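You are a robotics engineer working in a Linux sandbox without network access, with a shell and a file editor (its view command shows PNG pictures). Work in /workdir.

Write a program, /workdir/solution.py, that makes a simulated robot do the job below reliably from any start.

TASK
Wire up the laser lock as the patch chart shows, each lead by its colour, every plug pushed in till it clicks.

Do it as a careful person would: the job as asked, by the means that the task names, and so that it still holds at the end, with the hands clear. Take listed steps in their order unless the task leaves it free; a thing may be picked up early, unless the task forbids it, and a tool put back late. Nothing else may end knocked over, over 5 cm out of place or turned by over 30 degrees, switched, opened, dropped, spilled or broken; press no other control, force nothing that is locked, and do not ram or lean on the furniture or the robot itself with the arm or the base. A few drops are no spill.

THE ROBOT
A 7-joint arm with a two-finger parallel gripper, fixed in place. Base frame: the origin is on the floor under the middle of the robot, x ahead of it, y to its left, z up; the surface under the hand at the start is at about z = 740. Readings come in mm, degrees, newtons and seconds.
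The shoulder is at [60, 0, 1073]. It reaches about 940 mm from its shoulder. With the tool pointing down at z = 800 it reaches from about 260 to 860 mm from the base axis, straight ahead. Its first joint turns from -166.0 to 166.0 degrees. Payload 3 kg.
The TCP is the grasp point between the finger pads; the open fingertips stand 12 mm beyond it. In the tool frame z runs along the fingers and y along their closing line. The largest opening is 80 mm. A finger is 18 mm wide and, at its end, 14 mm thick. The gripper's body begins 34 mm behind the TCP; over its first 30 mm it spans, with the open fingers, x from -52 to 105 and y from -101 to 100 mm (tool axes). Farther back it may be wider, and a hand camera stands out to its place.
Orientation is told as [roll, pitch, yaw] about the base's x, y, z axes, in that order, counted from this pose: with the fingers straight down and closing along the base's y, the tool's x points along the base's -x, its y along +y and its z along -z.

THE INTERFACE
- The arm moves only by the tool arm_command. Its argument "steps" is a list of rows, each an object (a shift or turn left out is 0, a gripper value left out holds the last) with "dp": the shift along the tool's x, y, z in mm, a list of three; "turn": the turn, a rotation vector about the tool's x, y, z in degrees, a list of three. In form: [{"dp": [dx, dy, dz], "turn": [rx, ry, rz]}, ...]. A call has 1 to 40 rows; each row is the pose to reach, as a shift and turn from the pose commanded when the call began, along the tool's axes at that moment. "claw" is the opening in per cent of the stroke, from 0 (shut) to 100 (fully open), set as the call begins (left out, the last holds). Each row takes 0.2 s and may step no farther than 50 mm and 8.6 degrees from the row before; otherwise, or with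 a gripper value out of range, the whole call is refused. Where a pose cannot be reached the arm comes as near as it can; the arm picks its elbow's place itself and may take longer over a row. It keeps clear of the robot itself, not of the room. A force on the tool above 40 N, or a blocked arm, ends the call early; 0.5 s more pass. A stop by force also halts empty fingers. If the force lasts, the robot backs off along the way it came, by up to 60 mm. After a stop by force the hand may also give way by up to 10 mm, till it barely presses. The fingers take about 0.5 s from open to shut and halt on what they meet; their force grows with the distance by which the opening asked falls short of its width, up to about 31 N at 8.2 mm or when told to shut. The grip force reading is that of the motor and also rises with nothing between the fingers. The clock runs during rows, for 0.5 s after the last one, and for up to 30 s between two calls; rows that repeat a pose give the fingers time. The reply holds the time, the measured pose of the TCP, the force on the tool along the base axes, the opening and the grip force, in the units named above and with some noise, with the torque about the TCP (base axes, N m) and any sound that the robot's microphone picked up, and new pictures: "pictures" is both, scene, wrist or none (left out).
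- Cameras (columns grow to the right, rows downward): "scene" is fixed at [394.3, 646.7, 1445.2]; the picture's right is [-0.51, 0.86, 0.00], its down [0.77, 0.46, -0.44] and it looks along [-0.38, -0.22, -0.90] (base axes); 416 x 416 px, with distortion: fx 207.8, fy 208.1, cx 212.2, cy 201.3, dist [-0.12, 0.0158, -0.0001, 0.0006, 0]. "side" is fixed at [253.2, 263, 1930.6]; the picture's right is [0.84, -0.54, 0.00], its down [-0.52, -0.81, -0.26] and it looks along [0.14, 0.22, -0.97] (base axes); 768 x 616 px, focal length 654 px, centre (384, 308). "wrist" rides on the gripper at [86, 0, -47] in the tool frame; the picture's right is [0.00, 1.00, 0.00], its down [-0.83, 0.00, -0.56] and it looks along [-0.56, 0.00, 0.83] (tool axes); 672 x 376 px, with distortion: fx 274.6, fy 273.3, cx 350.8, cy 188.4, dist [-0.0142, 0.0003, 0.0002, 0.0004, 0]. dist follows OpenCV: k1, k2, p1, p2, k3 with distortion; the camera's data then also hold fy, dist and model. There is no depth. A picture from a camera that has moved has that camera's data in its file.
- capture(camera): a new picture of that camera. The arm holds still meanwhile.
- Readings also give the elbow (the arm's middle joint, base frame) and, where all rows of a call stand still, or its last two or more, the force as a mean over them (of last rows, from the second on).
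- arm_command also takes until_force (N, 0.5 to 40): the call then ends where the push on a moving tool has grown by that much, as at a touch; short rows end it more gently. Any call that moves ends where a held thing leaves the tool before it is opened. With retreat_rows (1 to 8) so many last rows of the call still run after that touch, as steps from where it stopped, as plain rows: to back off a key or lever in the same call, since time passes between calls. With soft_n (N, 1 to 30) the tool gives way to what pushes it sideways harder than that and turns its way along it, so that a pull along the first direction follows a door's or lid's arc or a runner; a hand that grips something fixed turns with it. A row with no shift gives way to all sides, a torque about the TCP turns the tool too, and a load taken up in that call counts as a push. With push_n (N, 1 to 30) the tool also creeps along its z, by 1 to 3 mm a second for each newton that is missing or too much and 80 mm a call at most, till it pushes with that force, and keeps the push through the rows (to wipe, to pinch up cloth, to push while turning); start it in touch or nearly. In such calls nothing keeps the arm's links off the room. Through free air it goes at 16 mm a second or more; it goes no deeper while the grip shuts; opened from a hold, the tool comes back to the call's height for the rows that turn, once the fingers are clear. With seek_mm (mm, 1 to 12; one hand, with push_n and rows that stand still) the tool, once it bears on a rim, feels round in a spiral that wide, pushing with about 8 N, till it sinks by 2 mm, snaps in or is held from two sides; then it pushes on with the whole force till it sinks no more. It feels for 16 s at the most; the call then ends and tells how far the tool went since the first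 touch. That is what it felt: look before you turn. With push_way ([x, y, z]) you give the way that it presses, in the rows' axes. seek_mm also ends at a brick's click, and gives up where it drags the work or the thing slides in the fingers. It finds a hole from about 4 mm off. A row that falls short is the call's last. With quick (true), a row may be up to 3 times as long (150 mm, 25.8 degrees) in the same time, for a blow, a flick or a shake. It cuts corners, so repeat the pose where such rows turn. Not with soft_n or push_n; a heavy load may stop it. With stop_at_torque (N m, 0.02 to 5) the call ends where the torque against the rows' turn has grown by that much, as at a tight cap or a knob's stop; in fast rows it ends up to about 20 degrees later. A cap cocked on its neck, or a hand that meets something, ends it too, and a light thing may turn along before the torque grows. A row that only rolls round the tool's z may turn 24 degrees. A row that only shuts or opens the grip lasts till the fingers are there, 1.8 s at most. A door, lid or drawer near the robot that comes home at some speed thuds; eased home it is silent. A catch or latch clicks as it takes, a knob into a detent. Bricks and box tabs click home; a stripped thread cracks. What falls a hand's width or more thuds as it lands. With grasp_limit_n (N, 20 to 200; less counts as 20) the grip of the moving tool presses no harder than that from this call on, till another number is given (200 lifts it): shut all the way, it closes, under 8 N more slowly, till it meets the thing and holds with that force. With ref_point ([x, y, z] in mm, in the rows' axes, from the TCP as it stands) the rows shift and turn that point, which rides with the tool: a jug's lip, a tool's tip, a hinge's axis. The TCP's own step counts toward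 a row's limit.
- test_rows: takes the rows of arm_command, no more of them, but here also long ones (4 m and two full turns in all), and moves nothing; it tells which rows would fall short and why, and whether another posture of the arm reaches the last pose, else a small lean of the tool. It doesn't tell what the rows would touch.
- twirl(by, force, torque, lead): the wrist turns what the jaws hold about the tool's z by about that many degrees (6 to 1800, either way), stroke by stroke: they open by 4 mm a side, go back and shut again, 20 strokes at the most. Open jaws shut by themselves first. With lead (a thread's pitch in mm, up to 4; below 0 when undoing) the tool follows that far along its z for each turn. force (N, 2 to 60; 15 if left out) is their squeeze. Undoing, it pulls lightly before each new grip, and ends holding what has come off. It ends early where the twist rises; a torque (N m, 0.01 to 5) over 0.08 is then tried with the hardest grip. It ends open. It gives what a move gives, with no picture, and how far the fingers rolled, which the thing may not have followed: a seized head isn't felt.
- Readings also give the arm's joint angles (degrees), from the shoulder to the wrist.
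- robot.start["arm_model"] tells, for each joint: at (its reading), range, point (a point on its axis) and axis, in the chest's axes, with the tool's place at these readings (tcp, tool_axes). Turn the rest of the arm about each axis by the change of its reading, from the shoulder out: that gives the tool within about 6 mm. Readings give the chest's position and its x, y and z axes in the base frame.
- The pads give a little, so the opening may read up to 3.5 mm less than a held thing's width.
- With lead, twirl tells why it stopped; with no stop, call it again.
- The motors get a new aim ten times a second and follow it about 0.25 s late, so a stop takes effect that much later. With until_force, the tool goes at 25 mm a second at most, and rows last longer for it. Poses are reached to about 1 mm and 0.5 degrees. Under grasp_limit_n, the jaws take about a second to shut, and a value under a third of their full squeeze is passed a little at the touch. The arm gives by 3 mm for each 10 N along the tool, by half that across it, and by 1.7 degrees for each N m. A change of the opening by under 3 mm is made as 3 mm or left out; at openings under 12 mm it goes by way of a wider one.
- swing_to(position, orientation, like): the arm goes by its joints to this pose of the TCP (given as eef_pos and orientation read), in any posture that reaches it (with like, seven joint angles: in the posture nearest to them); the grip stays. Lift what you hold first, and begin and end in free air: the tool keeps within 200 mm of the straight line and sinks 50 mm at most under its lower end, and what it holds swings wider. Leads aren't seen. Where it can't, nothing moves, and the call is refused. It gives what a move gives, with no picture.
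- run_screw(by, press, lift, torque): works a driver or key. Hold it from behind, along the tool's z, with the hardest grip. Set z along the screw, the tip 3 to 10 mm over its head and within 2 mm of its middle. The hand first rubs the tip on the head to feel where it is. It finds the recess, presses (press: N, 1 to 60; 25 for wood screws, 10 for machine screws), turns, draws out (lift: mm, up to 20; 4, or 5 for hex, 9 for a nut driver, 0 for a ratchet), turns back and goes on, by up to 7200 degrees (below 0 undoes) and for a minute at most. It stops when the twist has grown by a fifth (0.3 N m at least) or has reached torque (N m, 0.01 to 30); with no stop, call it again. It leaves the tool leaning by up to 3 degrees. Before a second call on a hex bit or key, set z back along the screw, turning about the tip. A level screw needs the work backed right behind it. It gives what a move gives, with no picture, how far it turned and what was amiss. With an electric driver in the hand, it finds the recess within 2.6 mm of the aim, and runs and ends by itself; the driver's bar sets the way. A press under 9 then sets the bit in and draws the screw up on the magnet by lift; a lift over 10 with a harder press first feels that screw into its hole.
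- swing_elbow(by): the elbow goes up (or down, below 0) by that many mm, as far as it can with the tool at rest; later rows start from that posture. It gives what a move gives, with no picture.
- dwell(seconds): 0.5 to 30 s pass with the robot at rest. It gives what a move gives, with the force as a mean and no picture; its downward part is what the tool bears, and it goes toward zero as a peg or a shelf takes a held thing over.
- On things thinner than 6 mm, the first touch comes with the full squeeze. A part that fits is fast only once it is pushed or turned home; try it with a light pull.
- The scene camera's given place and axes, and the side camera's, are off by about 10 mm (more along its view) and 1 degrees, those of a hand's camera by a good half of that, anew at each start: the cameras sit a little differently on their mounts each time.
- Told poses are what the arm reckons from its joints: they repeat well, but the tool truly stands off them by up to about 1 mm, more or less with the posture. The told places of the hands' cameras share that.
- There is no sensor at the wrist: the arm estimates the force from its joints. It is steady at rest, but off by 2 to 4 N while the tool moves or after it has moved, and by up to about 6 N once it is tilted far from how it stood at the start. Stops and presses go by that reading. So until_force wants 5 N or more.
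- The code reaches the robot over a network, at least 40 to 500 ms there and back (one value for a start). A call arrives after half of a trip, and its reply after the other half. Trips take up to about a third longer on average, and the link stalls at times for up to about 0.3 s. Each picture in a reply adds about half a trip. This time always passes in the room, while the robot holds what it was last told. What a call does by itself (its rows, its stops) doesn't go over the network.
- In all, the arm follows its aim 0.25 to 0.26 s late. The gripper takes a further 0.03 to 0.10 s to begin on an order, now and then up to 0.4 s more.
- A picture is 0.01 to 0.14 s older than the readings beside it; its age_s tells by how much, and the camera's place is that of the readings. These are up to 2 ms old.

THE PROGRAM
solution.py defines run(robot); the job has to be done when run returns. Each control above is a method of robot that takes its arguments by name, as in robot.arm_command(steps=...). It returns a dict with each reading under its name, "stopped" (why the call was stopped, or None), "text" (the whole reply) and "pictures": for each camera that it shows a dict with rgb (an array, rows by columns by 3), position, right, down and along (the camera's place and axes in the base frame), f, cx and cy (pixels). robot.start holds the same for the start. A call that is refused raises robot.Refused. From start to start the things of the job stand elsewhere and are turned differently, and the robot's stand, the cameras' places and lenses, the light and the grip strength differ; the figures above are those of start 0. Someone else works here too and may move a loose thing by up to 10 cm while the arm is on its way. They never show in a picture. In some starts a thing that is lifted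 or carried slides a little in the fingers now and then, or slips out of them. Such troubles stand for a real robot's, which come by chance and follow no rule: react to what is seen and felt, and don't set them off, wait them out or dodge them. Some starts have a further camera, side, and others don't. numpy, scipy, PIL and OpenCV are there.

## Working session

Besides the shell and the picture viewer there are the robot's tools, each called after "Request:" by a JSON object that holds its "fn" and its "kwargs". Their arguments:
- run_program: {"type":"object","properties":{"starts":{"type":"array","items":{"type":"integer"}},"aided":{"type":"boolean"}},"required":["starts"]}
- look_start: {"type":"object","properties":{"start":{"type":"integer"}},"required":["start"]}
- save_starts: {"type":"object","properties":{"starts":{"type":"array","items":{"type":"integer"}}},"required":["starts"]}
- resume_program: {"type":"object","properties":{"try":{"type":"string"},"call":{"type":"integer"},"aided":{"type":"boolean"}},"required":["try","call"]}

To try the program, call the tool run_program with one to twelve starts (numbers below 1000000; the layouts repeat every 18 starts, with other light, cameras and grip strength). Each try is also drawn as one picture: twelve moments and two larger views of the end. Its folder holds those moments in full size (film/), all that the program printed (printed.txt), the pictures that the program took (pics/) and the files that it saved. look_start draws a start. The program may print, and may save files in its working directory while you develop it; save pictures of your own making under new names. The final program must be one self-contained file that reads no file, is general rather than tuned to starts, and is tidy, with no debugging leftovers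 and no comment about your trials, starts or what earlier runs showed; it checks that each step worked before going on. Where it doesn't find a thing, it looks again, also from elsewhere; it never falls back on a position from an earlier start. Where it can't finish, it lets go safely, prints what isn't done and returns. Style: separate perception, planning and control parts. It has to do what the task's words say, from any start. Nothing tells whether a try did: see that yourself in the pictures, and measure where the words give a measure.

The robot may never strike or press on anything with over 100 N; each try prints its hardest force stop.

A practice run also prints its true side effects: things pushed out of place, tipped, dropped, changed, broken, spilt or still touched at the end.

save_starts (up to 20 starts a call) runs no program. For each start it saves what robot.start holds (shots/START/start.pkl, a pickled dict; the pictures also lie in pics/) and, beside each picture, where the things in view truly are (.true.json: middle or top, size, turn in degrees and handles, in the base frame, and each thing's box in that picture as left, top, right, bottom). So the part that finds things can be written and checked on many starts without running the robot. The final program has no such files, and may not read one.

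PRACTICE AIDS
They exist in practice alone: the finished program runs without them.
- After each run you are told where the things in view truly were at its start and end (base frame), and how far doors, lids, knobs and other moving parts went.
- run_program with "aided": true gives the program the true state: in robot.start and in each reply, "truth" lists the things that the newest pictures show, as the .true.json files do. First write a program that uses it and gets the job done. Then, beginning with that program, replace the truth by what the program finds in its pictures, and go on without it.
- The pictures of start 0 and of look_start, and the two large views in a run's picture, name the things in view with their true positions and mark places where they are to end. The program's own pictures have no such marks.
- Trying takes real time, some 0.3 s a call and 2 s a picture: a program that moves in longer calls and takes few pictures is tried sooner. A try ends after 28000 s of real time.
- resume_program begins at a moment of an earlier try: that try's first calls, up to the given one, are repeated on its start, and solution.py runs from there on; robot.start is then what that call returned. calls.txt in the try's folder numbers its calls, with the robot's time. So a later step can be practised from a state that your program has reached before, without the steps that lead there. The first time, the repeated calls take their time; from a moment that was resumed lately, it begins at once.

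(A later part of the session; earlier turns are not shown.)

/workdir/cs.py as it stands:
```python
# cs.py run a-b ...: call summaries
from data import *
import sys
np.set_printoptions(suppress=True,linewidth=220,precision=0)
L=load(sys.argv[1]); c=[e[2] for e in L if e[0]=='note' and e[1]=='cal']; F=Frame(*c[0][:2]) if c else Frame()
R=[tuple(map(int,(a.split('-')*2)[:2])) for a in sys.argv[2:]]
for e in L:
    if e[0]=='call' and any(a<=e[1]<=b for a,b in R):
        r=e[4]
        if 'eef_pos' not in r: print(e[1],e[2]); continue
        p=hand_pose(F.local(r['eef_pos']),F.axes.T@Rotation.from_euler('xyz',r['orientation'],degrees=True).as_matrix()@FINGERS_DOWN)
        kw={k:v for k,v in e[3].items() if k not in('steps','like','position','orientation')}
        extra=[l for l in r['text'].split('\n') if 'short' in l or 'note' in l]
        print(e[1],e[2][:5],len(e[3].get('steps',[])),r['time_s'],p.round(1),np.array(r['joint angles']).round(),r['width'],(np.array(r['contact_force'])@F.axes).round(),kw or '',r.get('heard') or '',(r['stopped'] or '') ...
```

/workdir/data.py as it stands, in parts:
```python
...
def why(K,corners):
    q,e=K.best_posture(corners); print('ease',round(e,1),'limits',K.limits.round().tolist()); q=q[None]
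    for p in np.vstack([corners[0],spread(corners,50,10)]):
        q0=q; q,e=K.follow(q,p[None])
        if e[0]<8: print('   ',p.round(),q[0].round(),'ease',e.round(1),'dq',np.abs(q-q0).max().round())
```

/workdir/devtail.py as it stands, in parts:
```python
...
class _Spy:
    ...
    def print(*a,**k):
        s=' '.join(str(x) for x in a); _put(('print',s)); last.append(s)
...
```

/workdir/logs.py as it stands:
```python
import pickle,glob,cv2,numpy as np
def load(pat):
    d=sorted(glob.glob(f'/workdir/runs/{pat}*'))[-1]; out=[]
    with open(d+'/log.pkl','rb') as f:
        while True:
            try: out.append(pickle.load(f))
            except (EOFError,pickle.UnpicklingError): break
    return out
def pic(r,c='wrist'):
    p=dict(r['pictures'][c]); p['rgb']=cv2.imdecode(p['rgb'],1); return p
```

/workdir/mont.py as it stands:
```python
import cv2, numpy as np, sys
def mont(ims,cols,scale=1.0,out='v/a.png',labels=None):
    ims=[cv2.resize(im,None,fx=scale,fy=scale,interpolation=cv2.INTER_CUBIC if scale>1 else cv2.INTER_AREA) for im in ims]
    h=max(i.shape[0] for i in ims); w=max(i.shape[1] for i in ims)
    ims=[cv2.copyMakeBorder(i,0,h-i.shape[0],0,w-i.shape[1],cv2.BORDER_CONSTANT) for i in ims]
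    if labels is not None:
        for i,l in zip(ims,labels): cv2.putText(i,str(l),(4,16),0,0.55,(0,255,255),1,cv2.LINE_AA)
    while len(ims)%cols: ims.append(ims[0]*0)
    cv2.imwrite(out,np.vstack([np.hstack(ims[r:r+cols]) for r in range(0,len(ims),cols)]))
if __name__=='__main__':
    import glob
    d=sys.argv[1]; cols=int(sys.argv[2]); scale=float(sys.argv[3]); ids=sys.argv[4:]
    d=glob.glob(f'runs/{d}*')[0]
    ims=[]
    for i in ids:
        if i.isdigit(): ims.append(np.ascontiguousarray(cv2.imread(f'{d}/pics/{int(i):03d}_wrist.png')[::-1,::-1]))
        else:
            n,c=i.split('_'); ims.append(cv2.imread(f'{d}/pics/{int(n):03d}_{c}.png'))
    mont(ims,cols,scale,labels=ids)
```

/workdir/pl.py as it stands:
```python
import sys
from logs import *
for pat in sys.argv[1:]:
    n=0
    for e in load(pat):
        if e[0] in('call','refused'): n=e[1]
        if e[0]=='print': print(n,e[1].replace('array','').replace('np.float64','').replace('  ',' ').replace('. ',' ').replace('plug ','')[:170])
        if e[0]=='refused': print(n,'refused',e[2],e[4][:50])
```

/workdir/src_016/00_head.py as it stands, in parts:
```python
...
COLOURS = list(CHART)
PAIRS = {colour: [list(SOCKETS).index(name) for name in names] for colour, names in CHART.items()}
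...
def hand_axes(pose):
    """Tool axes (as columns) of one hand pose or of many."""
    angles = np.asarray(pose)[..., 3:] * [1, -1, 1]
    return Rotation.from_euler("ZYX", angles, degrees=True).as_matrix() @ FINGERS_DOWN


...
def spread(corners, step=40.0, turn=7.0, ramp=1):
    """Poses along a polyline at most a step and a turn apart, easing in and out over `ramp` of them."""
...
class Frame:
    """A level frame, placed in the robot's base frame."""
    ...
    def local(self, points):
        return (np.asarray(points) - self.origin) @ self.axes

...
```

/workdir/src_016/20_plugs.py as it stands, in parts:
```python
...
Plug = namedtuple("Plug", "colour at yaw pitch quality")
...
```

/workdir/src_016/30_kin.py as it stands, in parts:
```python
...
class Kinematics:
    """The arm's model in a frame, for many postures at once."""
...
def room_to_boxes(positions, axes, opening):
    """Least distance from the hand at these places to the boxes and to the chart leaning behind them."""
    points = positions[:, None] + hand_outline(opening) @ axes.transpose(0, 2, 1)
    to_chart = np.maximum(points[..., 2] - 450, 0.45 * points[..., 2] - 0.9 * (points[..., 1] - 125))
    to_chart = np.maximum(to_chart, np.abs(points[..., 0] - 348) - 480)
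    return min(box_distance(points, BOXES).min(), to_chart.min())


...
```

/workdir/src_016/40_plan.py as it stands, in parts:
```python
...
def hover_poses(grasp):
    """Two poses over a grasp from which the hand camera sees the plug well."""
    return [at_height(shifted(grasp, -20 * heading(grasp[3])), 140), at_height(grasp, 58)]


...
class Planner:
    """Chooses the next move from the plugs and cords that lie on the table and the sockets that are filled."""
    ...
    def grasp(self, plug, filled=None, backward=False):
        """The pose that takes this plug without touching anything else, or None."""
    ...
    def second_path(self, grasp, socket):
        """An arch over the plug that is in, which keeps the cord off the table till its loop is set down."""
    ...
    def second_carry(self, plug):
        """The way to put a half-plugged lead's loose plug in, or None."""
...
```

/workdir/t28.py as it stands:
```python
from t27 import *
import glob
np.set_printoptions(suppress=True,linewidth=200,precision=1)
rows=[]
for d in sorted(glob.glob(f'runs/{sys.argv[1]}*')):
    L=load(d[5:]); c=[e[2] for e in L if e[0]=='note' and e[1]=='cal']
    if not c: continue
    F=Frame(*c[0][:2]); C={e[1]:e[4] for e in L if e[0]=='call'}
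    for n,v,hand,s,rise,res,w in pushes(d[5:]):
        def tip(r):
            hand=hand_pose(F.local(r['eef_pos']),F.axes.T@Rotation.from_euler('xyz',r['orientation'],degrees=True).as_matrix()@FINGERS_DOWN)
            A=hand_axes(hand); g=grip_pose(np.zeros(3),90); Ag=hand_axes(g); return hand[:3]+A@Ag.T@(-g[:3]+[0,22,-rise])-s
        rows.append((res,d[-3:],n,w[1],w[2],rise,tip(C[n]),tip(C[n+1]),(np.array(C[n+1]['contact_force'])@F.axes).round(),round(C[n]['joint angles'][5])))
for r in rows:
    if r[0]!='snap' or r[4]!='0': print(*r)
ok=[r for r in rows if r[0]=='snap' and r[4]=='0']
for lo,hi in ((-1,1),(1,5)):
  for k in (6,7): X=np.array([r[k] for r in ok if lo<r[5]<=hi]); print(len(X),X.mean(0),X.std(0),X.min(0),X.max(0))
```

```bash
cd /workdir && cat data.py t22.py; cat t13.py
```

```text
from core import *
from logs import *
def shots(pat,tag):
    L=load(pat); o,y,m,S=[e[2] for e in L if e[0]=='note' and e[1]=='cal'][0]; F=Frame(o,y); out=[]; on=False
    for e in L:
        if e[0]=='note': on=e[1]==tag
        if e[0]=='call' and 'eef_pos' in e[4]: r=e[4]
        if on and e[0]=='call' and 'wrist' in e[4]['pictures']:
            v=View(pic(e[4]),F,m); v.truth=[(t['name'].split()[0],F.local(t['centre']),t['yaw']-y) for t in e[4].get('truth',[]) if t['name'].endswith('plug')]; out.append(v)
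            v.hand=hand_pose(F.local(r['eef_pos']),F.axes.T@Rotation.from_euler('xyz',r['orientation'],degrees=True).as_matrix()@FINGERS_DOWN); v.opening=r['width']; v.n=e[1]
    return out
def gam(im): return np.ascontiguousarray((255*(im[...,::-1]/255.)**0.8).astype(np.uint8))
def draw(im,v,p,col=(0,255,0),s=1,off=(0,0)):
    e=heading(p.yaw,p.pitch); w=v.eye-p.at; w=w-e*(w@e); w/=np.linalg.norm(w); n=np.cross(e,w); t=np.linspace(0,2*np.pi,20)[:,None]
    for a,b,r0,r1 in (BOOT,BODY,SLEEVE,PIN):
        P=np.vstack([p.at+a*e+r0*(np.cos(t)*n+np.sin(t)*w),p.at+b*e+r1*(np.cos(t)*n+np.sin(t)*w)])
        cv2.polylines(im,[cv2.convexHull((((v.project(P)-off+0.5)*s-0.5)*16).astype(np.int32))],True,col,1,cv2.LINE_AA,4)
def overlay(tv,ps):
    v=tv.view; im=gam(v.rgb); im[~tv.usable]//=2
    for p in ps: draw(im,v,p)
    im=np.ascontiguousarray(im[::-1,::-1])
    for p in ps:
        x,y=v.project(p.at); cv2.putText(im,f'{p.colour[:3]}{p.quality*100:.0f}',(int(672-x-20),int(376-y-14)),0,0.45,(0,255,255),1,cv2.LINE_AA)
    return im
def why(K,corners):
    q,e=K.best_posture(corners); print('ease',round(e,1),'limits',K.limits.round().tolist()); q=q[None]
    for p in np.vstack([corners[0],spread(corners,50,10)]):
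        q0=q; q,e=K.follow(q,p[None])
        if e[0]<8: print('   ',p.round(),q[0].round(),'ease',e.round(1),'dq',np.abs(q-q0).max().round())
from data import *
from mont import mont
import sys
def tviews(pat,ns):
    L=load(pat); o,y,m,S=[e[2] for e in L if e[0]=='note' and e[1]=='cal'][0]; F=Frame(o,y)
    for e in L:
        if e[0]=='call' and e[1] in ns and 'wrist' in e[4]['pictures']:
            r=e[4]; hand=hand_pose(F.local(r['eef_pos']),F.axes.T@Rotation.from_euler('xyz',r['orientation'],degrees=True).as_matrix()@FINGERS_DOWN)
            yield e[1],TableView(View(pic(r),F,m),hand,r['width'],np.zeros((0,3)))
if __name__=='__main__':
  ims=[]
  for pat,ns in (('014_start144',(182,196)),('014_start145',(115,129))):
    for n,tv in tviews(pat,ns):
        c=tv.candidates('orange'); print(n,tv.view.eye.round(),c.round(),[(p.at.round(),round(p.yaw),round(p.quality,2)) for p in find_plugs(tv,'orange')])
        ims+=[overlay(tv,find_plugs(tv,'orange')),(np.dstack([tv.maps[COLOURS.index('orange')],tv.maps[-1],tv.maps[0]])*255).astype(np.uint8)[::-1,::-1].copy()]
  mont(ims,4,0.6)
# planner dry run on the first survey of logged runs
from top import *
import time,glob
for d in [d for pat in sys.argv[1:] for d in sorted(glob.glob(f'runs/{pat}*'))]:
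    st=d[5:]; L=load(st); c=[e[2] for e in L if e[0]=='note' and e[1]=='cal']
    if not c: continue
    o,y,m,S=c[0]
    P=Planner(Kinematics(L[0][1],Frame(o,y)),S); V=[TableView(v,v.hand,v.opening,[]) for v in (shots(st,'survey') if st<'013' else surveys(st)[0][0][0])]
    P.plugs=distinct([p for v in V for c in COLOURS for p in find_plugs(v,c)]); P.cords={c:KDTree(np.vstack([v.cord(c) for v in V])) for c in COLOURS}
    out=[];t=time.time()
    for _ in range(18):
        m=P.next_move()
        if m is None: break
        if isinstance(m,Rake):
            out.append(f'rake {m.plug.colour}{m.plug.at[:2].round().astype(int).tolist()} o{m.opening} c{m.cost:.0f}'); sh=m.stroke[1][:3]-m.start[:3]; sh[2]=0; P.note_setback('rake',m.plug)
            P.plugs=[p if p is not m.plug else p._replace(at=p.at+sh,yaw=p.yaw-25*np.sign(heading(p.yaw)[0])) for p in P.plugs]
        elif m.socket is None:
            P.note_setback('turn',m.plug)
            out.append(f'turn {m.plug.colour}@{m.far_plug.at[:2]}'); P.plugs=[p for p in P.plugs if p.colour!=m.plug.colour]+[m.far_plug,m.far_plug._replace(at=m.far_plug.at+[330,0,0],yaw=0)]
        else:
            out.append(f'{m.plug.colour}>{m.socket}@{m.far_plug.at[0]:.0f},{m.far_plug.at[1]:.0f} c{m.cost:.1f}'); P.filled|=set(PAIRS[m.plug.colour]); P.plugs=[p for p in P.plugs if p.colour!=m.plug.colour]; P.cords[m.plug.colour]=KDTree(np.zeros((0,2)))
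    print(st,len(P.filled),round(time.time()-t,1),{k:int(v) for k,v in P.leans.items() if v},[int(r) for r in P.rolls if r],'; '.join(out))
```

```bash
cd /workdir && cat > t31.py <<'E'
from top import *
import sys
np.set_printoptions(suppress=True,linewidth=200,precision=1)
def planner(pat):
    L=load(pat); o,y,m,S=[e[2] for e in L if e[0]=='note' and e[1]=='cal'][0]
    P=Planner(Kinematics(L[0][1],Frame(o,y)),S); P.cords={c:KDTree(np.zeros((0,2))) for c in COLOURS}
    return P
if __name__=='__main__':
  for pat,col,filled,at,yaw in (('016_start150','red',{0},(267,-204),334),('016_start150','red',{0},(286,-133),-1),('016_start150','red',{4},(467,-165),346),('016_start149','red',{4},(457,-169),-5),('016_start149','red',{4},(-83,-158),191),('016_start157','yellow',{2},(358,-162),4),('016_start151','yellow',{2},(363,-180),352)):
    P=planner(pat); P.filled=set(filled); p=Plug(col,np.array([*at,6.5]),yaw,0,1); P.plugs=[p]
    g=P.grasp(p); c=P.second_carry(p); print(pat,col,at,yaw,P.kinematics.shoulder.round(),g,None if c is None else c.cost)
    if c is None and g is not None:
        s,=set(PAIRS[col])-P.filled
        path=P.second_path(g,s); poses=spread([g,*path],20); print('room',room_to_boxes(poses[:,:3],hand_axes(poses),13)); why(P.kinematics,[*hover_poses(g),g,*path])
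E
python3 t31.py
```

```text
016_start150 red (267, -204) 334 [ 208. -605.  333.] [ 257.6 -199.4   16.9  -26.    21.     0. ] None
room 9.73393294112837
ease -14.1 limits [[-164.0, -99.0, -164.0, 6.0, -164.0, -33.0, -209.0], [164.0, 99.0, 164.0, 174.0, 164.0, 179.0, 119.0]]
    [ 240. -191.  140.  -26.   21.    0.] [153.   6. -61. 146. -20.  42. 133.] ease [-14.1] dq 0.0
    [ 250. -196.   93.  -26.   21.    0.] [148.  18. -55. 148.  -7.  32. 124.] ease [-5.4] dq 13.0
    [ 258. -199.   45.  -26.   21.    0.] [139.  27. -46. 147.   2.  24. 119.] ease [-10.2] dq 10.0
    [ 258. -199.   38.  -26.   21.    0.] [138.  28. -44. 147.   3.  24. 119.] ease [-11.1] dq 2.0
    [ 234. -186.   77.  -26.   18.    0.] [144.  21. -50. 147.   0.  29. 121.] ease [-2.] dq 7.0
    [ 208. -172.  116.  -26.   15.    0.] [149.  13. -54. 145.  -3.  35. 124.] ease [-4.8] dq 7.0
    [ 183. -159.  152.  -25.   12.    0.] [153.   7. -57. 143.  -7.  39. 126.] ease [-7.5] dq 6.0
    [ 165. -154.  165.  -15.   11.    0.] [155.   4. -56. 143. -11.  40. 122.] ease [-2.7] dq 5.0
    [ 147. -149.  179.   -5.   11.    0.] [155.   2. -55. 142. -13.  40. 116.] ease [3.1] dq 6.0
    [ 129. -144.  192.    5.   10.    0.] [156.  -0. -54. 141. -15.  41. 109.] ease [7.6] dq 7.0
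    [ 110. -139.  206.   14.    9.    0.] [157.  -2. -53. 140. -16.  42. 102.] ease [6.6] dq 8.0
    [  92. -134.  219.   24.    9.    0.] [158.  -3. -53. 139. -16.  42.  93.] ease [5.5] dq 8.0
    [  81. -130.  228.   34.    8.    0.] [159.  -3. -53. 138. -15.  43.  84.] ease [4.6] dq 9.0
    [  99. -128.  219.   43.    8.    0.] [159.  -3. -54. 140. -16.  39.  73.] ease [5.4] dq 11.0
    [ 117. -126.  210.   53.    9.    0.] [158.  -3. -56. 142. -16.  35.  61.] ease [6.] dq 12.0
    [ 135. -125.  201.   63.    9.    0.] [158.  -3. -59. 144. -15.  31.  48.] ease [6.4] dq 13.0
    [ 154. -123.  192.   73.    9.    0.] [158.  -1. -61. 145. -11.  27.  33.] ease [6.4] dq 15.0
    [ 172. -121.  184.   83.   10.    0.] [157.   1. -63. 146.  -3.  24.  15.] ease [6.6] dq 18.0
    [ 186. -106.  118.   90.   15.    0.] [139.  17. -39. 144.  44.  11. -30.] ease [3.5] dq 30.0
    [186. -66.  91.  90.  21.   0.] [122.  25. -20. 135.  63.   4. -48.] ease [3.3] dq 19.0
016_start150 red (286, -133) -1 [ 208. -605.  333.] [ 275.5 -132.8   16.9   -1.    21.     0. ] None
room 9.73393294112837
ease 4.8 limits [[-164.0, -99.0, -164.0, 6.0, -164.0, -33.0, -209.0], [164.0, 99.0, 164.0, 174.0, 164.0, 179.0, 119.0]]
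    [ 256. -132.  140.   -1.   21.    0.] [135.  12. -46. 142. -24.  33. 111.] ease [8.] dq 0.0
    [ 276. -133.   43.   -1.   21.    0.] [126.  29. -37. 140. -13.  17. 105.] ease [4.8] dq 9.0
    [ 276. -133.   41.   -1.   21.    0.] [125.  30. -37. 140. -13.  17. 105.] ease [4.8] dq 0.0
016_start150 red (467, -165) 346 [ 208. -605.  333.] [ 456.8 -162.5   16.9  -14.    21.     0. ] None
room 9.73393294112837
ease 3.1 limits [[-164.0, -99.0, -164.0, 6.0, -164.0, -33.0, -209.0], [164.0, 99.0, 164.0, 174.0, 164.0, 179.0, 119.0]]
    [ 449. -160.   93.  -14.   21.    0.] [ 81.  19. -17. 136. -36.  26. 112.] ease [6.8] dq 7.0
    [ 457. -162.   45.  -14.   21.    0.] [ 81.  27. -18. 134. -39.  20. 115.] ease [3.7] dq 8.0
    [ 457. -162.   38.  -14.   21.    0.] [ 81.  28. -18. 134. -39.  19. 116.] ease [3.1] dq 1.0
016_start149 red (457, -169) -5 [  92. -512.  333.] [ 446.5 -168.1   16.9   -5.    21.     0. ] 0.3214031498746692
016_start149 red (-83, -158) 191 [  92. -512.  333.] [ -72.7 -156.    16.9  191.    21.     0. ] None
room 9.73393294112837
ease -39.5 limits [[-164.0, -99.0, -164.0, 6.0, -164.0, -33.0, -209.0], [164.0, 99.0, 164.0, 174.0, 164.0, 179.0, 119.0]]
    [ -65. -154.   92.  191.   21.    0.] [   3.   11.   61.  157.   37.   18. -118.] ease [7.2] dq 19.0
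    [  71. -132.  202.  158.    9.    0.] [  -9.  -30.   58.  157.   49.   47. -103.] ease [1.8] dq 7.0
    [  92. -131.  218.  148.    9.    0.] [-11. -34.  57. 157.  48.  50. -95.] ease [-5.3] dq 8.0
    [ 103. -130.  227.  138.    8.    0.] [-13. -36.  57. 157.  49.  52. -87.] ease [-11.3] dq 8.0
    [  82. -128.  217.  128.    8.    0.] [-12. -38.  61. 157.  53.  49. -76.] ease [-16.9] dq 11.0
    [  60. -126.  206.  118.    9.    0.] [-12. -39.  66. 158.  57.  47. -65.] ease [-22.4] dq 11.0
    [  39. -124.  196.  108.    9.    0.] [-12. -40.  71. 158.  61.  45. -53.] ease [-28.2] dq 12.0
    [  18. -122.  185.   98.   10.    0.] [-12. -42.  76. 157.  64.  44. -41.] ease [-34.4] dq 12.0
    [   0. -118.  168.   90.   11.    0.] [-14. -43.  83. 156.  68.  41. -32.] ease [-39.5] dq 9.0
    [   0. -106.  120.   90.   15.    0.] [-27. -36. 101. 153.  81.  28. -42.] ease [-26.3] dq 18.0
    [ -0. -67.  91.  90.  20.   0.] [-44. -38. 117. 145.  97.  21. -56.] ease [-14.9] dq 17.0
    [ -0. -41.  51.  90.  21.   0.] [-53. -47. 124. 138. 106.  24. -61.] ease [-15.8] dq 9.0
016_start157 yellow (358, -162) 4 [ 191. -512.  333.] [ 347.5 -162.7   16.9    4.    21.     0. ] None
room 9.73393294112837
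ease -11.9 limits [[-164.0, -99.0, -164.0, 6.0, -164.0, -33.0, -209.0], [164.0, 99.0, 164.0, 174.0, 164.0, 179.0, 119.0]]
    [ 328. -164.  140.    4.   21.    0.] [ 69. -10. -46. 161. -60.  30. 118.] ease [1.1] dq 0.0
    [ 339. -163.   93.    4.   21.    0.] [ 70.   6. -49. 159. -62.  16. 122.] ease [-3.1] dq 15.0
    [ 348. -163.   46.    4.   21.    0.] [ 69.  22. -49. 155. -64.   3. 129.] ease [-9.7] dq 16.0
    [ 348. -163.   36.    4.   21.    0.] [ 70.  25. -49. 154. -65.   0. 131.] ease [-11.9] dq 4.0
    [ 325. -154.   76.    4.   18.    0.] [ 62.  10. -39. 157. -56.  12. 119.] ease [-0.2] dq 15.0
016_start151 yellow (363, -180) 352 [ 209. -604.  334.] [ 352.6 -178.5   16.9   -8.    21.     0. ] None
room 9.73393294112837
ease -0.4 limits [[-164.0, -99.0, -164.0, 6.0, -164.0, -33.0, -209.0], [164.0, 99.0, 164.0, 174.0, 164.0, 179.0, 119.0]]
    [ 333. -176.  140.   -8.   21.    0.] [109.   5. -31. 147. -36.  33. 117.] ease [2.1] dq 0.0
    [ 344. -177.   93.   -8.   21.    0.] [107.  14. -31. 146. -36.  24. 118.] ease [1.3] dq 9.0
    [ 353. -179.   45.   -8.   21.    0.] [106.  23. -31. 144. -35.  16. 119.] ease [-0.1] dq 10.0
    [ 353. -179.   38.   -8.   21.    0.] [105.  25. -31. 144. -35.  15. 119.] ease [-0.4] dq 1.0
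    [ 328. -167.   78.   -8.   18.    0.] [104.  16. -26. 145. -30.  22. 115.] ease [4.1] dq 8.0
    [ 40. -66.  91.  90.  21.   0.] [122.  24. -15. 136. -16.   1.  35.] ease [0.6] dq 9.0
    [ 40. -41.  51.  90.  21.   0.] [119.  33. -13. 129. -15.  -2.  34.] ease [-0.1] dq 9.0
```

```bash
cd /workdir && cat cl.py; python3 cs.py 016_start149 84-92 147-152 218-222; python3 cl.py 016_start149 3 0.9 71 87 90 102 134 150 165 185 220
```

```text
# cl.py run cols scale n n n : wrist pictures (upright) of calls
from data import *
from mont import mont
import sys
L=load(sys.argv[1]); P={e[1]:e[4] for e in L if e[0]=='call' and 'wrist' in e[4]['pictures']}
ns=[]
for a in sys.argv[4:]:
    lo,hi=(a.split('-')*2)[:2] if '-' in a else (a,a); ns+=[n for n in P if int(lo)<=n<=int(hi)]
mont([gam(pic(P[n])['rgb'])[::-1,::-1].copy() for n in ns],int(sys.argv[2]),float(sys.argv[3]),labels=ns)
84 arm_c 6 181.6 [ 138. -214.   17.  206.   21.   -0.] [  30.   16.    4.  159.   42.   24. -168.] 20.8 [-2. -1.  1.] {'until_force': 10}   
85 arm_c 3 183.2 [ 138. -214.   17.  206.   21.   -0.] [  30.   16.    4.  159.   42.   24. -168.] 12.2 [-1. -1.  1.] {'claw': 0.0}   
86 arm_c 32 190.7 [265. -41.  51.  90.  21.  -0.] [ -0.  29.  32. 140.  57. -10. -77.] 12.2 [-0. -1. -1.]    
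87 arm_c 2 192.0 [267. -38.  51.  90.  21.   0.] [  0.  29.  31. 139.  57.  -9. -77.] 12.2 [-1. -0.  0.] {'pictures': 'wrist'}   
88 arm_c 12 195.7 [266. -26.  52.  90.  21.   0.] [  6.  29.  26. 137.  56.  -7. -75.] 12.2 [-2. -2.  0.] {'until_force': 24}  stopped in row 12: the force on the tool changed by as much  
89 arm_c 3 197.2 [266. -43.  51.  90.  21.  -0.] [ -1.  29.  33. 140.  56. -10. -77.] 12.2 [ 1.  1. -1.]    
90 arm_c 2 198.5 [266. -40.  54.  90.  21.  -0.] [  1.  28.  31. 140.  56.  -9. -76.] 12.2 [ 0. -1. -3.] {'pictures': 'wrist'}   
91 arm_c 14 202.2 [266. -26.  52.  90.  21.   0.] [  6.  28.  26. 138.  56.  -7. -74.] 12.2 [ 1. -3.  0.] {'until_force': 24}  stopped in row 13: the force on the tool changed by as much  
92 arm_c 3 203.7 [265. -44.  54.  90.  21.   0.] [ -3.  29.  34. 141.  56. -10. -77.] 12.2 [-0. -0. -1.]    
147 arm_c 6 336.3 [ 507. -163.   19.    1.   21.    0.] [  7.  34. -17. 128. -64.   4. 102.] 20.8 [1. 0. 2.] {'until_force': 10}   
148 arm_c 3 338.0 [ 507. -163.   19.    1.   21.    0.] [  6.  34. -16. 128. -63.   4. 100.] 12.2 [1. 0. 1.] {'claw': 0.0}   
149 arm_c 28 344.5 [390. -41.  51.  90.  21.  -0.] [ -6.  31.  21. 132.  36.   1. -70.] 12.2 [-0. -1.  1.]    
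150 arm_c 2 345.7 [390. -39.  53.  90.  21.   0.] [ -6.  31.  21. 132.  36.   2. -70.] 12.2 [-0. -1. -0.] {'pictures': 'wrist'}   
151 arm_c 12 349.5 [390. -24.  52.  90.  21.   0.] [ -4.  32.  20. 130.  35.   2. -68.] 12.2 [ 1. -2. -3.] {'until_force': 24}  stopped in row 12: the force on the tool changed by as much  
152 arm_c 3 351.0 [389. -44.  54.  90.  21.  -0.] [ -7.  30.  22. 133.  35.   2. -70.] 12.2 [ 1.  2. -1.]    
218 arm_c 3 490.2 [ 503. -172.   20.   40.   14.    0.] [ -6.  32.   1. 136.   0.  -2.  -1.] 12.2 [-0.  0.  2.] {'claw': 0.0}   
219 arm_c 25 496.1 [390. -41.  50.  90.  21.  -0.] [  6.  30.  10. 129.  56.   6. -85.] 12.2 [-0. -0.  1.]    
220 arm_c 2 497.3 [390. -39.  51.  90.  21.   0.] [  6.  30.  11. 129.  56.   6. -86.] 12.2 [-1. -0. -2.] {'pictures': 'wrist'}   
221 arm_c 12 500.8 [390. -21.  51.  90.  21.   0.] [ 10.  31.   8. 126.  53.   8. -81.] 12.2 [ -2. -17.   2.] {'until_force': 24} snap  
222 arm_c 3 502.9 [390. -21.  51.  90.  21.   0.] [ 10.  31.   8. 126.  53.   7. -81.] 23.1 [-0. -1.  0.] {'claw': 28.75}   
```

View /workdir/v/a.png

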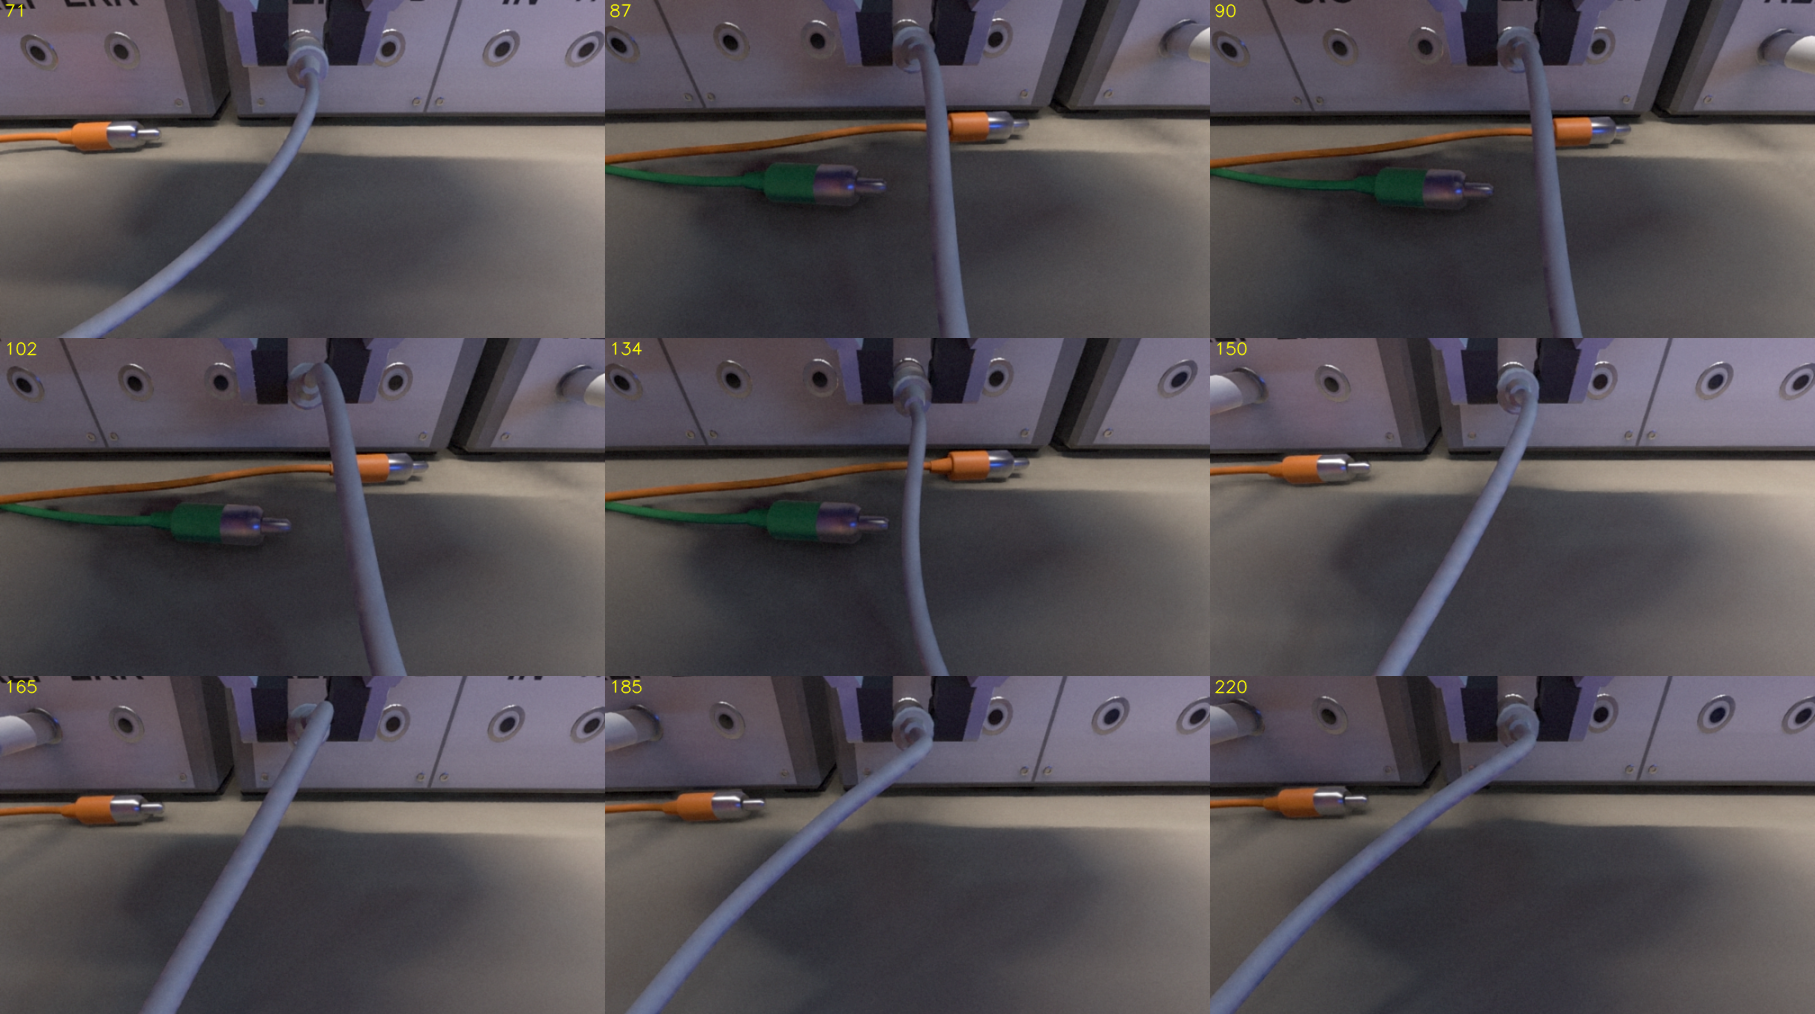

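```bash
cd /workdir && cat > t32.py <<'E'
# held plug (truth) in hand coords before each push
from data import *
import sys,glob
np.set_printoptions(suppress=True,linewidth=200,precision=1)
for d in [d for pat in sys.argv[1:] for d in sorted(glob.glob(f'runs/{pat}*'))]:
    L=load(d[5:]); c=[e[2] for e in L if e[0]=='note' and e[1]=='cal']
    if not c: continue
    o,y,m,S=c[0]; F=Frame(o,y); last=None
    for e in L:
        if e[0]=='call' and 'wrist' in e[4]['pictures'] and e[4]['width']<14 and e[4].get('truth'):
            r=e[4]; p=F.local(r['eef_pos']); T=[t for t in r['truth'] if t['name'].endswith('plug')]
            t=min(T,key=lambda t:np.linalg.norm(F.local(t['centre'])-p),default=None)
            last=None
            if t and np.linalg.norm(F.local(t['centre'])-p)<30:
                s=S[np.abs(S[:,0]-p[0]).argmin()]
                last=(e[1],t['name'],(F.local(t['centre'])-p).round(1),(F.local(t['centre'])-s).round(1),{k:v for k,v in t.items() if k not in('name','centre','box')})
        if e[0]=='print' and e[1].startswith('  push') and last:
            print(d[-3:],*last,e[1][7:30]); last=None
E
python3 t32.py 016_start149 | head -40
```

```text
149 71 white plug [  0.6   7.8 -12.7] [  0.9 -30.8   2.3] {'size': [13.0, 13.0, 46.0], 'yaw': 132.0, 'tilt': 92, 'foot_top_z': [772.0, 792.0]} 8 0 2.7 snap [ 0.6  2.5
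149 87 white plug [-0.3  8.8 -9.6] [  0.4 -29.4   1.3] {'size': [13.0, 13.0, 46.0], 'yaw': 133.0, 'tilt': 85, 'foot_top_z': [770.0, 792.0]} 6 0 0.4 None [ 0.3 -2.5
149 90 white plug [ 0.3  8.9 -9.8] [  0.4 -30.8   4.3] {'size': [13.0, 13.0, 46.0], 'yaw': 131.0, 'tilt': 84, 'foot_top_z': [773.0, 795.0]} 6 2.2 0.4 None [ 0.3 -3
149 93 white plug [ -0.4   8.6 -10.1] [  0.4 -30.8   6.3] {'size': [13.0, 13.0, 46.0], 'yaw': 130.0, 'tilt': 83, 'foot_top_z': [775.0, 798.0]} 6 4.5 0.4 None [ 0.3 -4
149 96 white plug [ -0.2   8.3 -10.3] [ -0.3 -31.5  -1.7] {'size': [13.0, 13.0, 46.0], 'yaw': 129.0, 'tilt': 79, 'foot_top_z': [765.0, 791.0]} 6 -2.2 0.4 None [ 0.7 -
149 99 white plug [  0.6   8.2 -10.8] [  2.5 -31.5   1.3] {'size': [13.0, 13.0, 46.0], 'yaw': 127.0, 'tilt': 76, 'foot_top_z': [767.0, 795.0]} 6 1.25 0.4 None [ 2.9 -
149 102 white plug [ -0.3   7.8 -10.6] [ -3.2 -31.5   2.3] {'size': [13.0, 13.0, 46.0], 'yaw': 128.0, 'tilt': 76, 'foot_top_z': [768.0, 796.0]} 6 0.75 0.4 None [-1.3 -
149 134 white plug [  0.4  10.7 -10.4] [  0.4 -28.    1.3] {'size': [13.0, 13.0, 46.0], 'yaw': 132.0, 'tilt': 93, 'foot_top_z': [771.0, 792.0]} 6 0 0.0 snap [ 0.4 -0.4
149 150 white plug [-0.6  8.5 -9.8] [ -0.6 -30.8   3.3] {'size': [13.0, 13.0, 46.0], 'yaw': 100.0, 'tilt': 85, 'foot_top_z': [773.0, 792.0]} 8 0 1.7 None [ 0.1 -1.6
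149 153 white plug [-0.6  8.6 -9.9] [ -0.6 -30.8   5.3] {'size': [13.0, 13.0, 46.0], 'yaw': 102.0, 'tilt': 85, 'foot_top_z': [775.0, 794.0]} 8 2.2 1.7 None [ 0.4 -2
149 156 white plug [  0.3   8.4 -10.6] [  0.2 -30.1   7.3] {'size': [13.0, 13.0, 46.0], 'yaw': 77.0, 'tilt': 81, 'foot_top_z': [776.0, 797.0]} 8 4.5 1.7 None [ 0.6 -4
149 159 white plug [ -0.2   7.5 -11.6] [  0.2 -31.5  -0.7] {'size': [13.0, 13.0, 46.0], 'yaw': 67.0, 'tilt': 78, 'foot_top_z': [767.0, 791.0]} 8 -2.2 1.7 None [ 0.4 -
149 162 white plug [ -0.6   7.1 -12.8] [  1.6 -31.5   1.3] {'size': [13.0, 13.0, 46.0], 'yaw': 62.0, 'tilt': 73, 'foot_top_z': [768.0, 795.0]} 8 1.25 1.7 None [ 3.1 -
149 165 white plug [ -0.6   6.8 -12.1] [ -2.  -32.2   2.3] {'size': [13.0, 13.0, 46.0], 'yaw': 61.0, 'tilt': 72, 'foot_top_z': [768.0, 796.0]} 8 0.75 1.7 None [-2.4 1
149 185 white plug [ -0.2   7.8 -10.9] [  0.2 -31.5   1.3] {'size': [13.0, 13.0, 46.0], 'yaw': -31.0, 'tilt': 83, 'foot_top_z': [770.0, 792.0]} 8 0 0.2 None [ 0.6 -7. 
149 188 white plug [ -0.5   8.1 -10.9] [ -0.6 -30.8   2.3] {'size': [13.0, 13.0, 46.0], 'yaw': -32.0, 'tilt': 84, 'foot_top_z': [771.0, 793.0]} 8 2.2 0.2 None [ 0.6 -2
149 191 white plug [ -0.3   8.1 -10.4] [ -0.6 -30.8   5.3] {'size': [13.0, 13.0, 46.0], 'yaw': -32.0, 'tilt': 85, 'foot_top_z': [774.0, 796.0]} 8 4.5 0.2 None [ 0.4 -3
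149 194 white plug [ -0.2   7.9 -11.1] [  0.2 -31.5  -1.7] {'size': [13.0, 13.0, 46.0], 'yaw': -27.0, 'tilt': 82, 'foot_top_z': [766.0, 790.0]} 8 -2.2 0.2 None [ 0.2 -
149 197 white plug [  0.1   7.8 -11.6] [  2.3 -30.8   1.3] {'size': [13.0, 13.0, 46.0], 'yaw': -24.0, 'tilt': 81, 'foot_top_z': [769.0, 793.0]} 8 1.25 0.2 None [ 3.3 -
149 200 white plug [ -0.2   8.5 -11. ] [ -2.7 -30.1   1.3] {'size': [13.0, 13.0, 46.0], 'yaw': -25.0, 'tilt': 81, 'foot_top_z': [769.0, 793.0]} 8 0.75 0.2 None [-2.2 -
149 220 white plug [-0.2  9.1 -9.6] [  0.2 -30.1   1.3] {'size': [13.0, 13.0, 46.0], 'yaw': -36.0, 'tilt': 85, 'foot_top_z': [770.0, 792.0]} 8 0 0.2 snap [ 0.4  1.7
149 302 blue plug [ -0.4   7.8 -11.6] [ -0.7 -31.5   1.3] {'size': [13.0, 13.0, 46.0], 'yaw': -45.0, 'tilt': 90, 'foot_top_z': [772.0, 790.0]} 7 0 1.0 snap [0.1 2.2 0
149 318 blue plug [ -0.4   8.6 -10.8] [ -0.2 -30.8   0.3] {'size': [13.0, 13.0, 46.0], 'yaw': -45.0, 'tilt': 90, 'foot_top_z': [772.0, 789.0]} 10 0 -0.2 snap [ 0.5  2
149 394 red plug [ -0.2   9.6 -10. ] [ -0.2 -29.5   1.3] {'size': [13.0, 13.0, 46.0], 'yaw': 133.0, 'tilt': 90, 'foot_top_z': [773.0, 789.0]} 4 0 -0.2 snap [ 0.1  1.
149 410 red plug [ -0.   10.5 -11.1] [ -0.2 -29.2   0.3] {'size': [13.0, 13.0, 46.0], 'yaw': 102.0, 'tilt': 97, 'foot_top_z': [770.0, 790.0]} 0 0 0.0 None [ 0.2 -4.3
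149 413 red plug [ -0.4   8.1 -11.4] [ -0.2 -30.6   2.3] {'size': [13.0, 13.0, 46.0], 'yaw': 109.0, 'tilt': 95, 'foot_top_z': [773.0, 792.0]} 0 2.2 0.0 snap [0.1 1.5
149 429 red plug [ -0.4   9.5 -10.7] [  0.5 -30.3   0.3] {'size': [13.0, 13.0, 46.0], 'yaw': 128.0, 'tilt': 91, 'foot_top_z': [772.0, 788.0]} 4 0 0.0 snap [ 0.2  0.7
149 445 red plug [ -0.2   9.2 -10.2] [ -0.2 -29.2   1.3] {'size': [13.0, 13.0, 46.0], 'yaw': 132.0, 'tilt': 90, 'foot_top_z': [774.0, 789.0]} 0 0 0.0 snap [ 0.2  0. 
149 461 red plug [-0.4  9.7 -9.6] [ -0.2 -29.2   1.3] {'size': [13.0, 13.0, 46.0], 'yaw': 137.0, 'tilt': 90, 'foot_top_z': [774.0, 789.0]} 0 0 0.0 snap [ 0.1 -0. 
149 479 red plug [-0.2 10.6 -9.1] [ -0.2 -29.2   2.3] {'size': [13.0, 13.0, 46.0], 'yaw': 123.0, 'tilt': 92, 'foot_top_z': [774.0, 790.0]} 0 0 0.0 snap [ 0.4 -1.3
149 497 red plug [ 0.5 11.  -9.5] [  1.2 -28.1   1.3] {'size': [13.0, 13.0, 46.0], 'yaw': 130.0, 'tilt': 91, 'foot_top_z': [773.0, 788.0]} 4 0 0.0 snap [ 0.2 -0.9
149 513 red plug [-0.2  9.8 -9.9] [ -0.2 -29.2   1.3] {'size': [13.0, 13.0, 46.0], 'yaw': 137.0, 'tilt': 90, 'foot_top_z': [773.0, 788.0]} 0 0 0.0 snap [ 0.1  0. 
149 529 red plug [-0.4 10.8 -9.5] [ -0.2 -28.1   1.3] {'size': [13.0, 13.0, 46.0], 'yaw': 110.0, 'tilt': 94, 'foot_top_z': [772.0, 790.0]} 4 0 0.0 snap [ 0.3 -0.2
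149 545 red plug [-0.5 10.4 -9.7] [ -0.9 -28.8   0.3] {'size': [13.0, 13.0, 46.0], 'yaw': 128.0, 'tilt': 91, 'foot_top_z': [772.0, 788.0]} 4 0 0.0 snap [ 0.2 -0. 
```

```bash
cd /workdir && python3 t32.py 016 014 > v/push.txt; python3 - <<'E'
import re,collections
c=collections.defaultdict(list)
for l in open('/workdir/v/push.txt'):
    m=re.search(r"\] \[\s*(\S+)\s+(\S+)\s+(\S+)\s*\] .*'tilt': (\d+).*\} (\d+) (\S+) (\S+) (\w+)",l)
    if m and m[6]=='0': c[int(m[4])].append(m[8][0]+m[3])
for k in sorted(c): print(k,len(c[k]),' '.join(sorted(c[k]))[:230])
E
grep None v/push.txt | grep -v "^149" | cut -c1-190 | sed "s/'size': \[13.0, 13.0, 46.0\], //"; python3 pl.py 016_start149 | grep "measured white"; python3 t28.py 016 | tail -8
```

```text
78 1 N2.5
83 1 N1.3
85 3 N1.3 N3.3 s1.3
87 2 s-0.7 s1.7
88 5 s0.3 s0.3 s0.3 s1.3 s3.3
89 21 N-0.5 s-0.3 s-0.6 s0.2 s0.3 s0.3 s0.3 s0.6 s1.3 s1.3 s1.3 s1.3 s1.4 s1.5 s1.6 s1.6 s1.6 s1.6 s1.7 s1.7 s2.3
90 129 N1.3 s-0.2 s-0.2 s-0.2 s-0.2 s-0.6 s0.2 s0.2 s0.2 s0.3 s0.3 s0.3 s0.3 s0.4 s0.4 s0.4 s0.4 s0.4 s0.4 s0.4 s0.4 s0.5 s0.5 s0.5 s0.5 s0.5 s0.6 s0.6 s0.6 s0.6 s0.6 s0.6 s0.6 s0.6 s0.6 s0.7 s0.8 s1.1 s1.1 s1.1 s1.2 s1.2 s1.2 s1.2 s1.2 
91 32 s-0.2 s0.2 s0.3 s0.3 s0.3 s0.4 s0.4 s0.5 s0.6 s0.6 s0.7 s0.7 s0.8 s0.8 s1.2 s1.3 s1.4 s1.4 s1.5 s1.5 s1.6 s1.6 s1.6 s1.6 s1.6 s1.7 s1.7 s1.7 s1.7 s2.1 s2.6 s2.6
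92 8 s-0.3 s0.3 s0.8 s1.3 s1.3 s1.8 s2.3 s2.3
93 8 N-0.3 N-1.8 N-2.3 s0.3 s0.7 s0.7 s1.3 s1.4
94 4 s0.4 s0.7 s1.3 s1.7
97 1 N0.3
150 157 white plug [  0.3   6.5 -12.3] [  0.7 -32.4   1.3] {'yaw': 170.0, 'tilt': 90, 'foot_top_z': [774.0, 788.0]} 6 0 2.1 None [ 0.2 -2.9
150 160 white plug [ -0.1   6.9 -15.2] [ -0.3 -32.4   1.3] {'yaw': 114.0, 'tilt': 95, 'foot_top_z': [772.0, 789.0]} 6 2.2 2.1 None [ 0.4 -0
158 497 green plug [  0.8   9.5 -13.7] [  0.9 -30.1  -2.3] {'yaw': 135.0, 'tilt': 93, 'foot_top_z': [767.0, 787.0]} 3 0 0.8 None [-0.3 -3.8
160 117 blue plug [-0.4  8.  -8.6] [ -0.6 -31.3   2.5] {'yaw': -158.0, 'tilt': 78, 'foot_top_z': [769.0, 795.0]} 10 0 0.2 None [ 0.5 -5.
160 120 blue plug [-0.6  7.7 -8.5] [  0.4 -31.3   5.5] {'yaw': -160.0, 'tilt': 80, 'foot_top_z': [772.0, 798.0]} 10 2.2 0.2 None [ 0.2 -
160 123 blue plug [-0.5  7.8 -8.3] [ -0.6 -31.3   7.5] {'yaw': -160.0, 'tilt': 80, 'foot_top_z': [774.0, 800.0]} 10 4.5 0.2 None [ 0.4 -
160 126 blue plug [-0.   7.7 -8.5] [ -0.6 -31.3   0.5] {'yaw': -157.0, 'tilt': 78, 'foot_top_z': [766.0, 794.0]} 10 -2.2 0.2 None [ 1.  
160 129 blue plug [-0.4  7.2 -8.8] [  2.4 -32.3   3.5] {'yaw': -157.0, 'tilt': 78, 'foot_top_z': [770.0, 797.0]} 10 1.25 0.2 None [ 2.  
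160 132 blue plug [-0.6  7.7 -8.1] [ -2.6 -31.3   3.5] {'yaw': -158.0, 'tilt': 78, 'foot_top_z': [769.0, 796.0]} 10 0.75 0.2 None [-2.  
160 266 yellow plug [ -0.    8.7 -12.1] [  0.4 -30.3  -0.5] {'yaw': -101.0, 'tilt': 89, 'foot_top_z': [772.0, 786.0]} 1 0 0.1 None [ 0.1 -2.5
144 47 blue plug [ -0.1  10.6 -13.5] [  0.2 -29.1  -0.3] {'yaw': -162.0, 'tilt': 93, 'foot_top_z': [771.0, 788.0]} 7 0 2.4 None [ 0.6 -1.6
145 402 green plug [  0.2   9.2 -14.2] [  0.3 -29.8  -1.8] {'yaw': 19.0, 'tilt': 93, 'foot_top_z': [770.0, 787.0]} 5 0 2.0 None [-0.2 -2.2
145 405 green plug [ -0.7   8.7 -14.5] [ -0.7 -29.8   0.2] {'yaw': -13.0, 'tilt': 88, 'foot_top_z': [772.0, 788.0]} 5 2 2.0 None [-0.2 -1.5
145 408 green plug [  0.3   8.1 -15.2] [  1.3 -30.8  -3.8] {'yaw': -34.0, 'tilt': 85, 'foot_top_z': [766.0, 785.0]} 5 -2 2.0 None [ 0.4 -4.
64  measured white [ 725.4 -146.3  5.8] 2 -0.2 0.4 True
82  measured white [ 128.5 -218.8  7.3] 206 -0.8 0.83 True
145  measured white [ 516.8 -163.5  7.1] 1 -1.3 0.3 True
180  measured white [ 510.6 -167   8.3] 37 -6.1 0.25 True
215  measured white [ 509.5 -165.9  7.9] 40 -7.4 0.28 True
None 160 129 10 1.25 0.2 [ 2.8 -7.   1.9] [1.9 3.7 1.6] [ 0. -3.  2.] 14
None 160 132 10 0.75 0.2 [-1.7 -6.5  1.2] [-2.1  3.5  1.4] [-1. -4.  2.] 13
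None 160 266 1 0 0.1 [ 0.5 -6.5  1.1] [0.2 6.9 0. ] [-0. -2. -1.] 2
snap 160 269 1 2.2 0.1 [ 0.1 -6.1  2.2] [ 0.2 12.9  2.1] [  3. -22.   3.] 3
197 [ 0.1 -6.6  0.7] [0.4 0.4 0.5] [-1.  -7.5 -0.6] [ 1.1 -5.4  2. ]
197 [ 0.2 10.5  0. ] [0.3 1.1 0.4] [-0.4  7.1 -1.4] [ 1.2 13.6  1. ]
25 [ 0.1 -6.7  1.2] [0.5 0.4 0.5] [-0.8 -7.3  0.2] [ 1.  -5.9  2.1]
25 [ 0.2 10.8  0.2] [0.3 0.7 0.3] [-0.4  9.  -0.4] [ 0.8 12.3  0.7]
```

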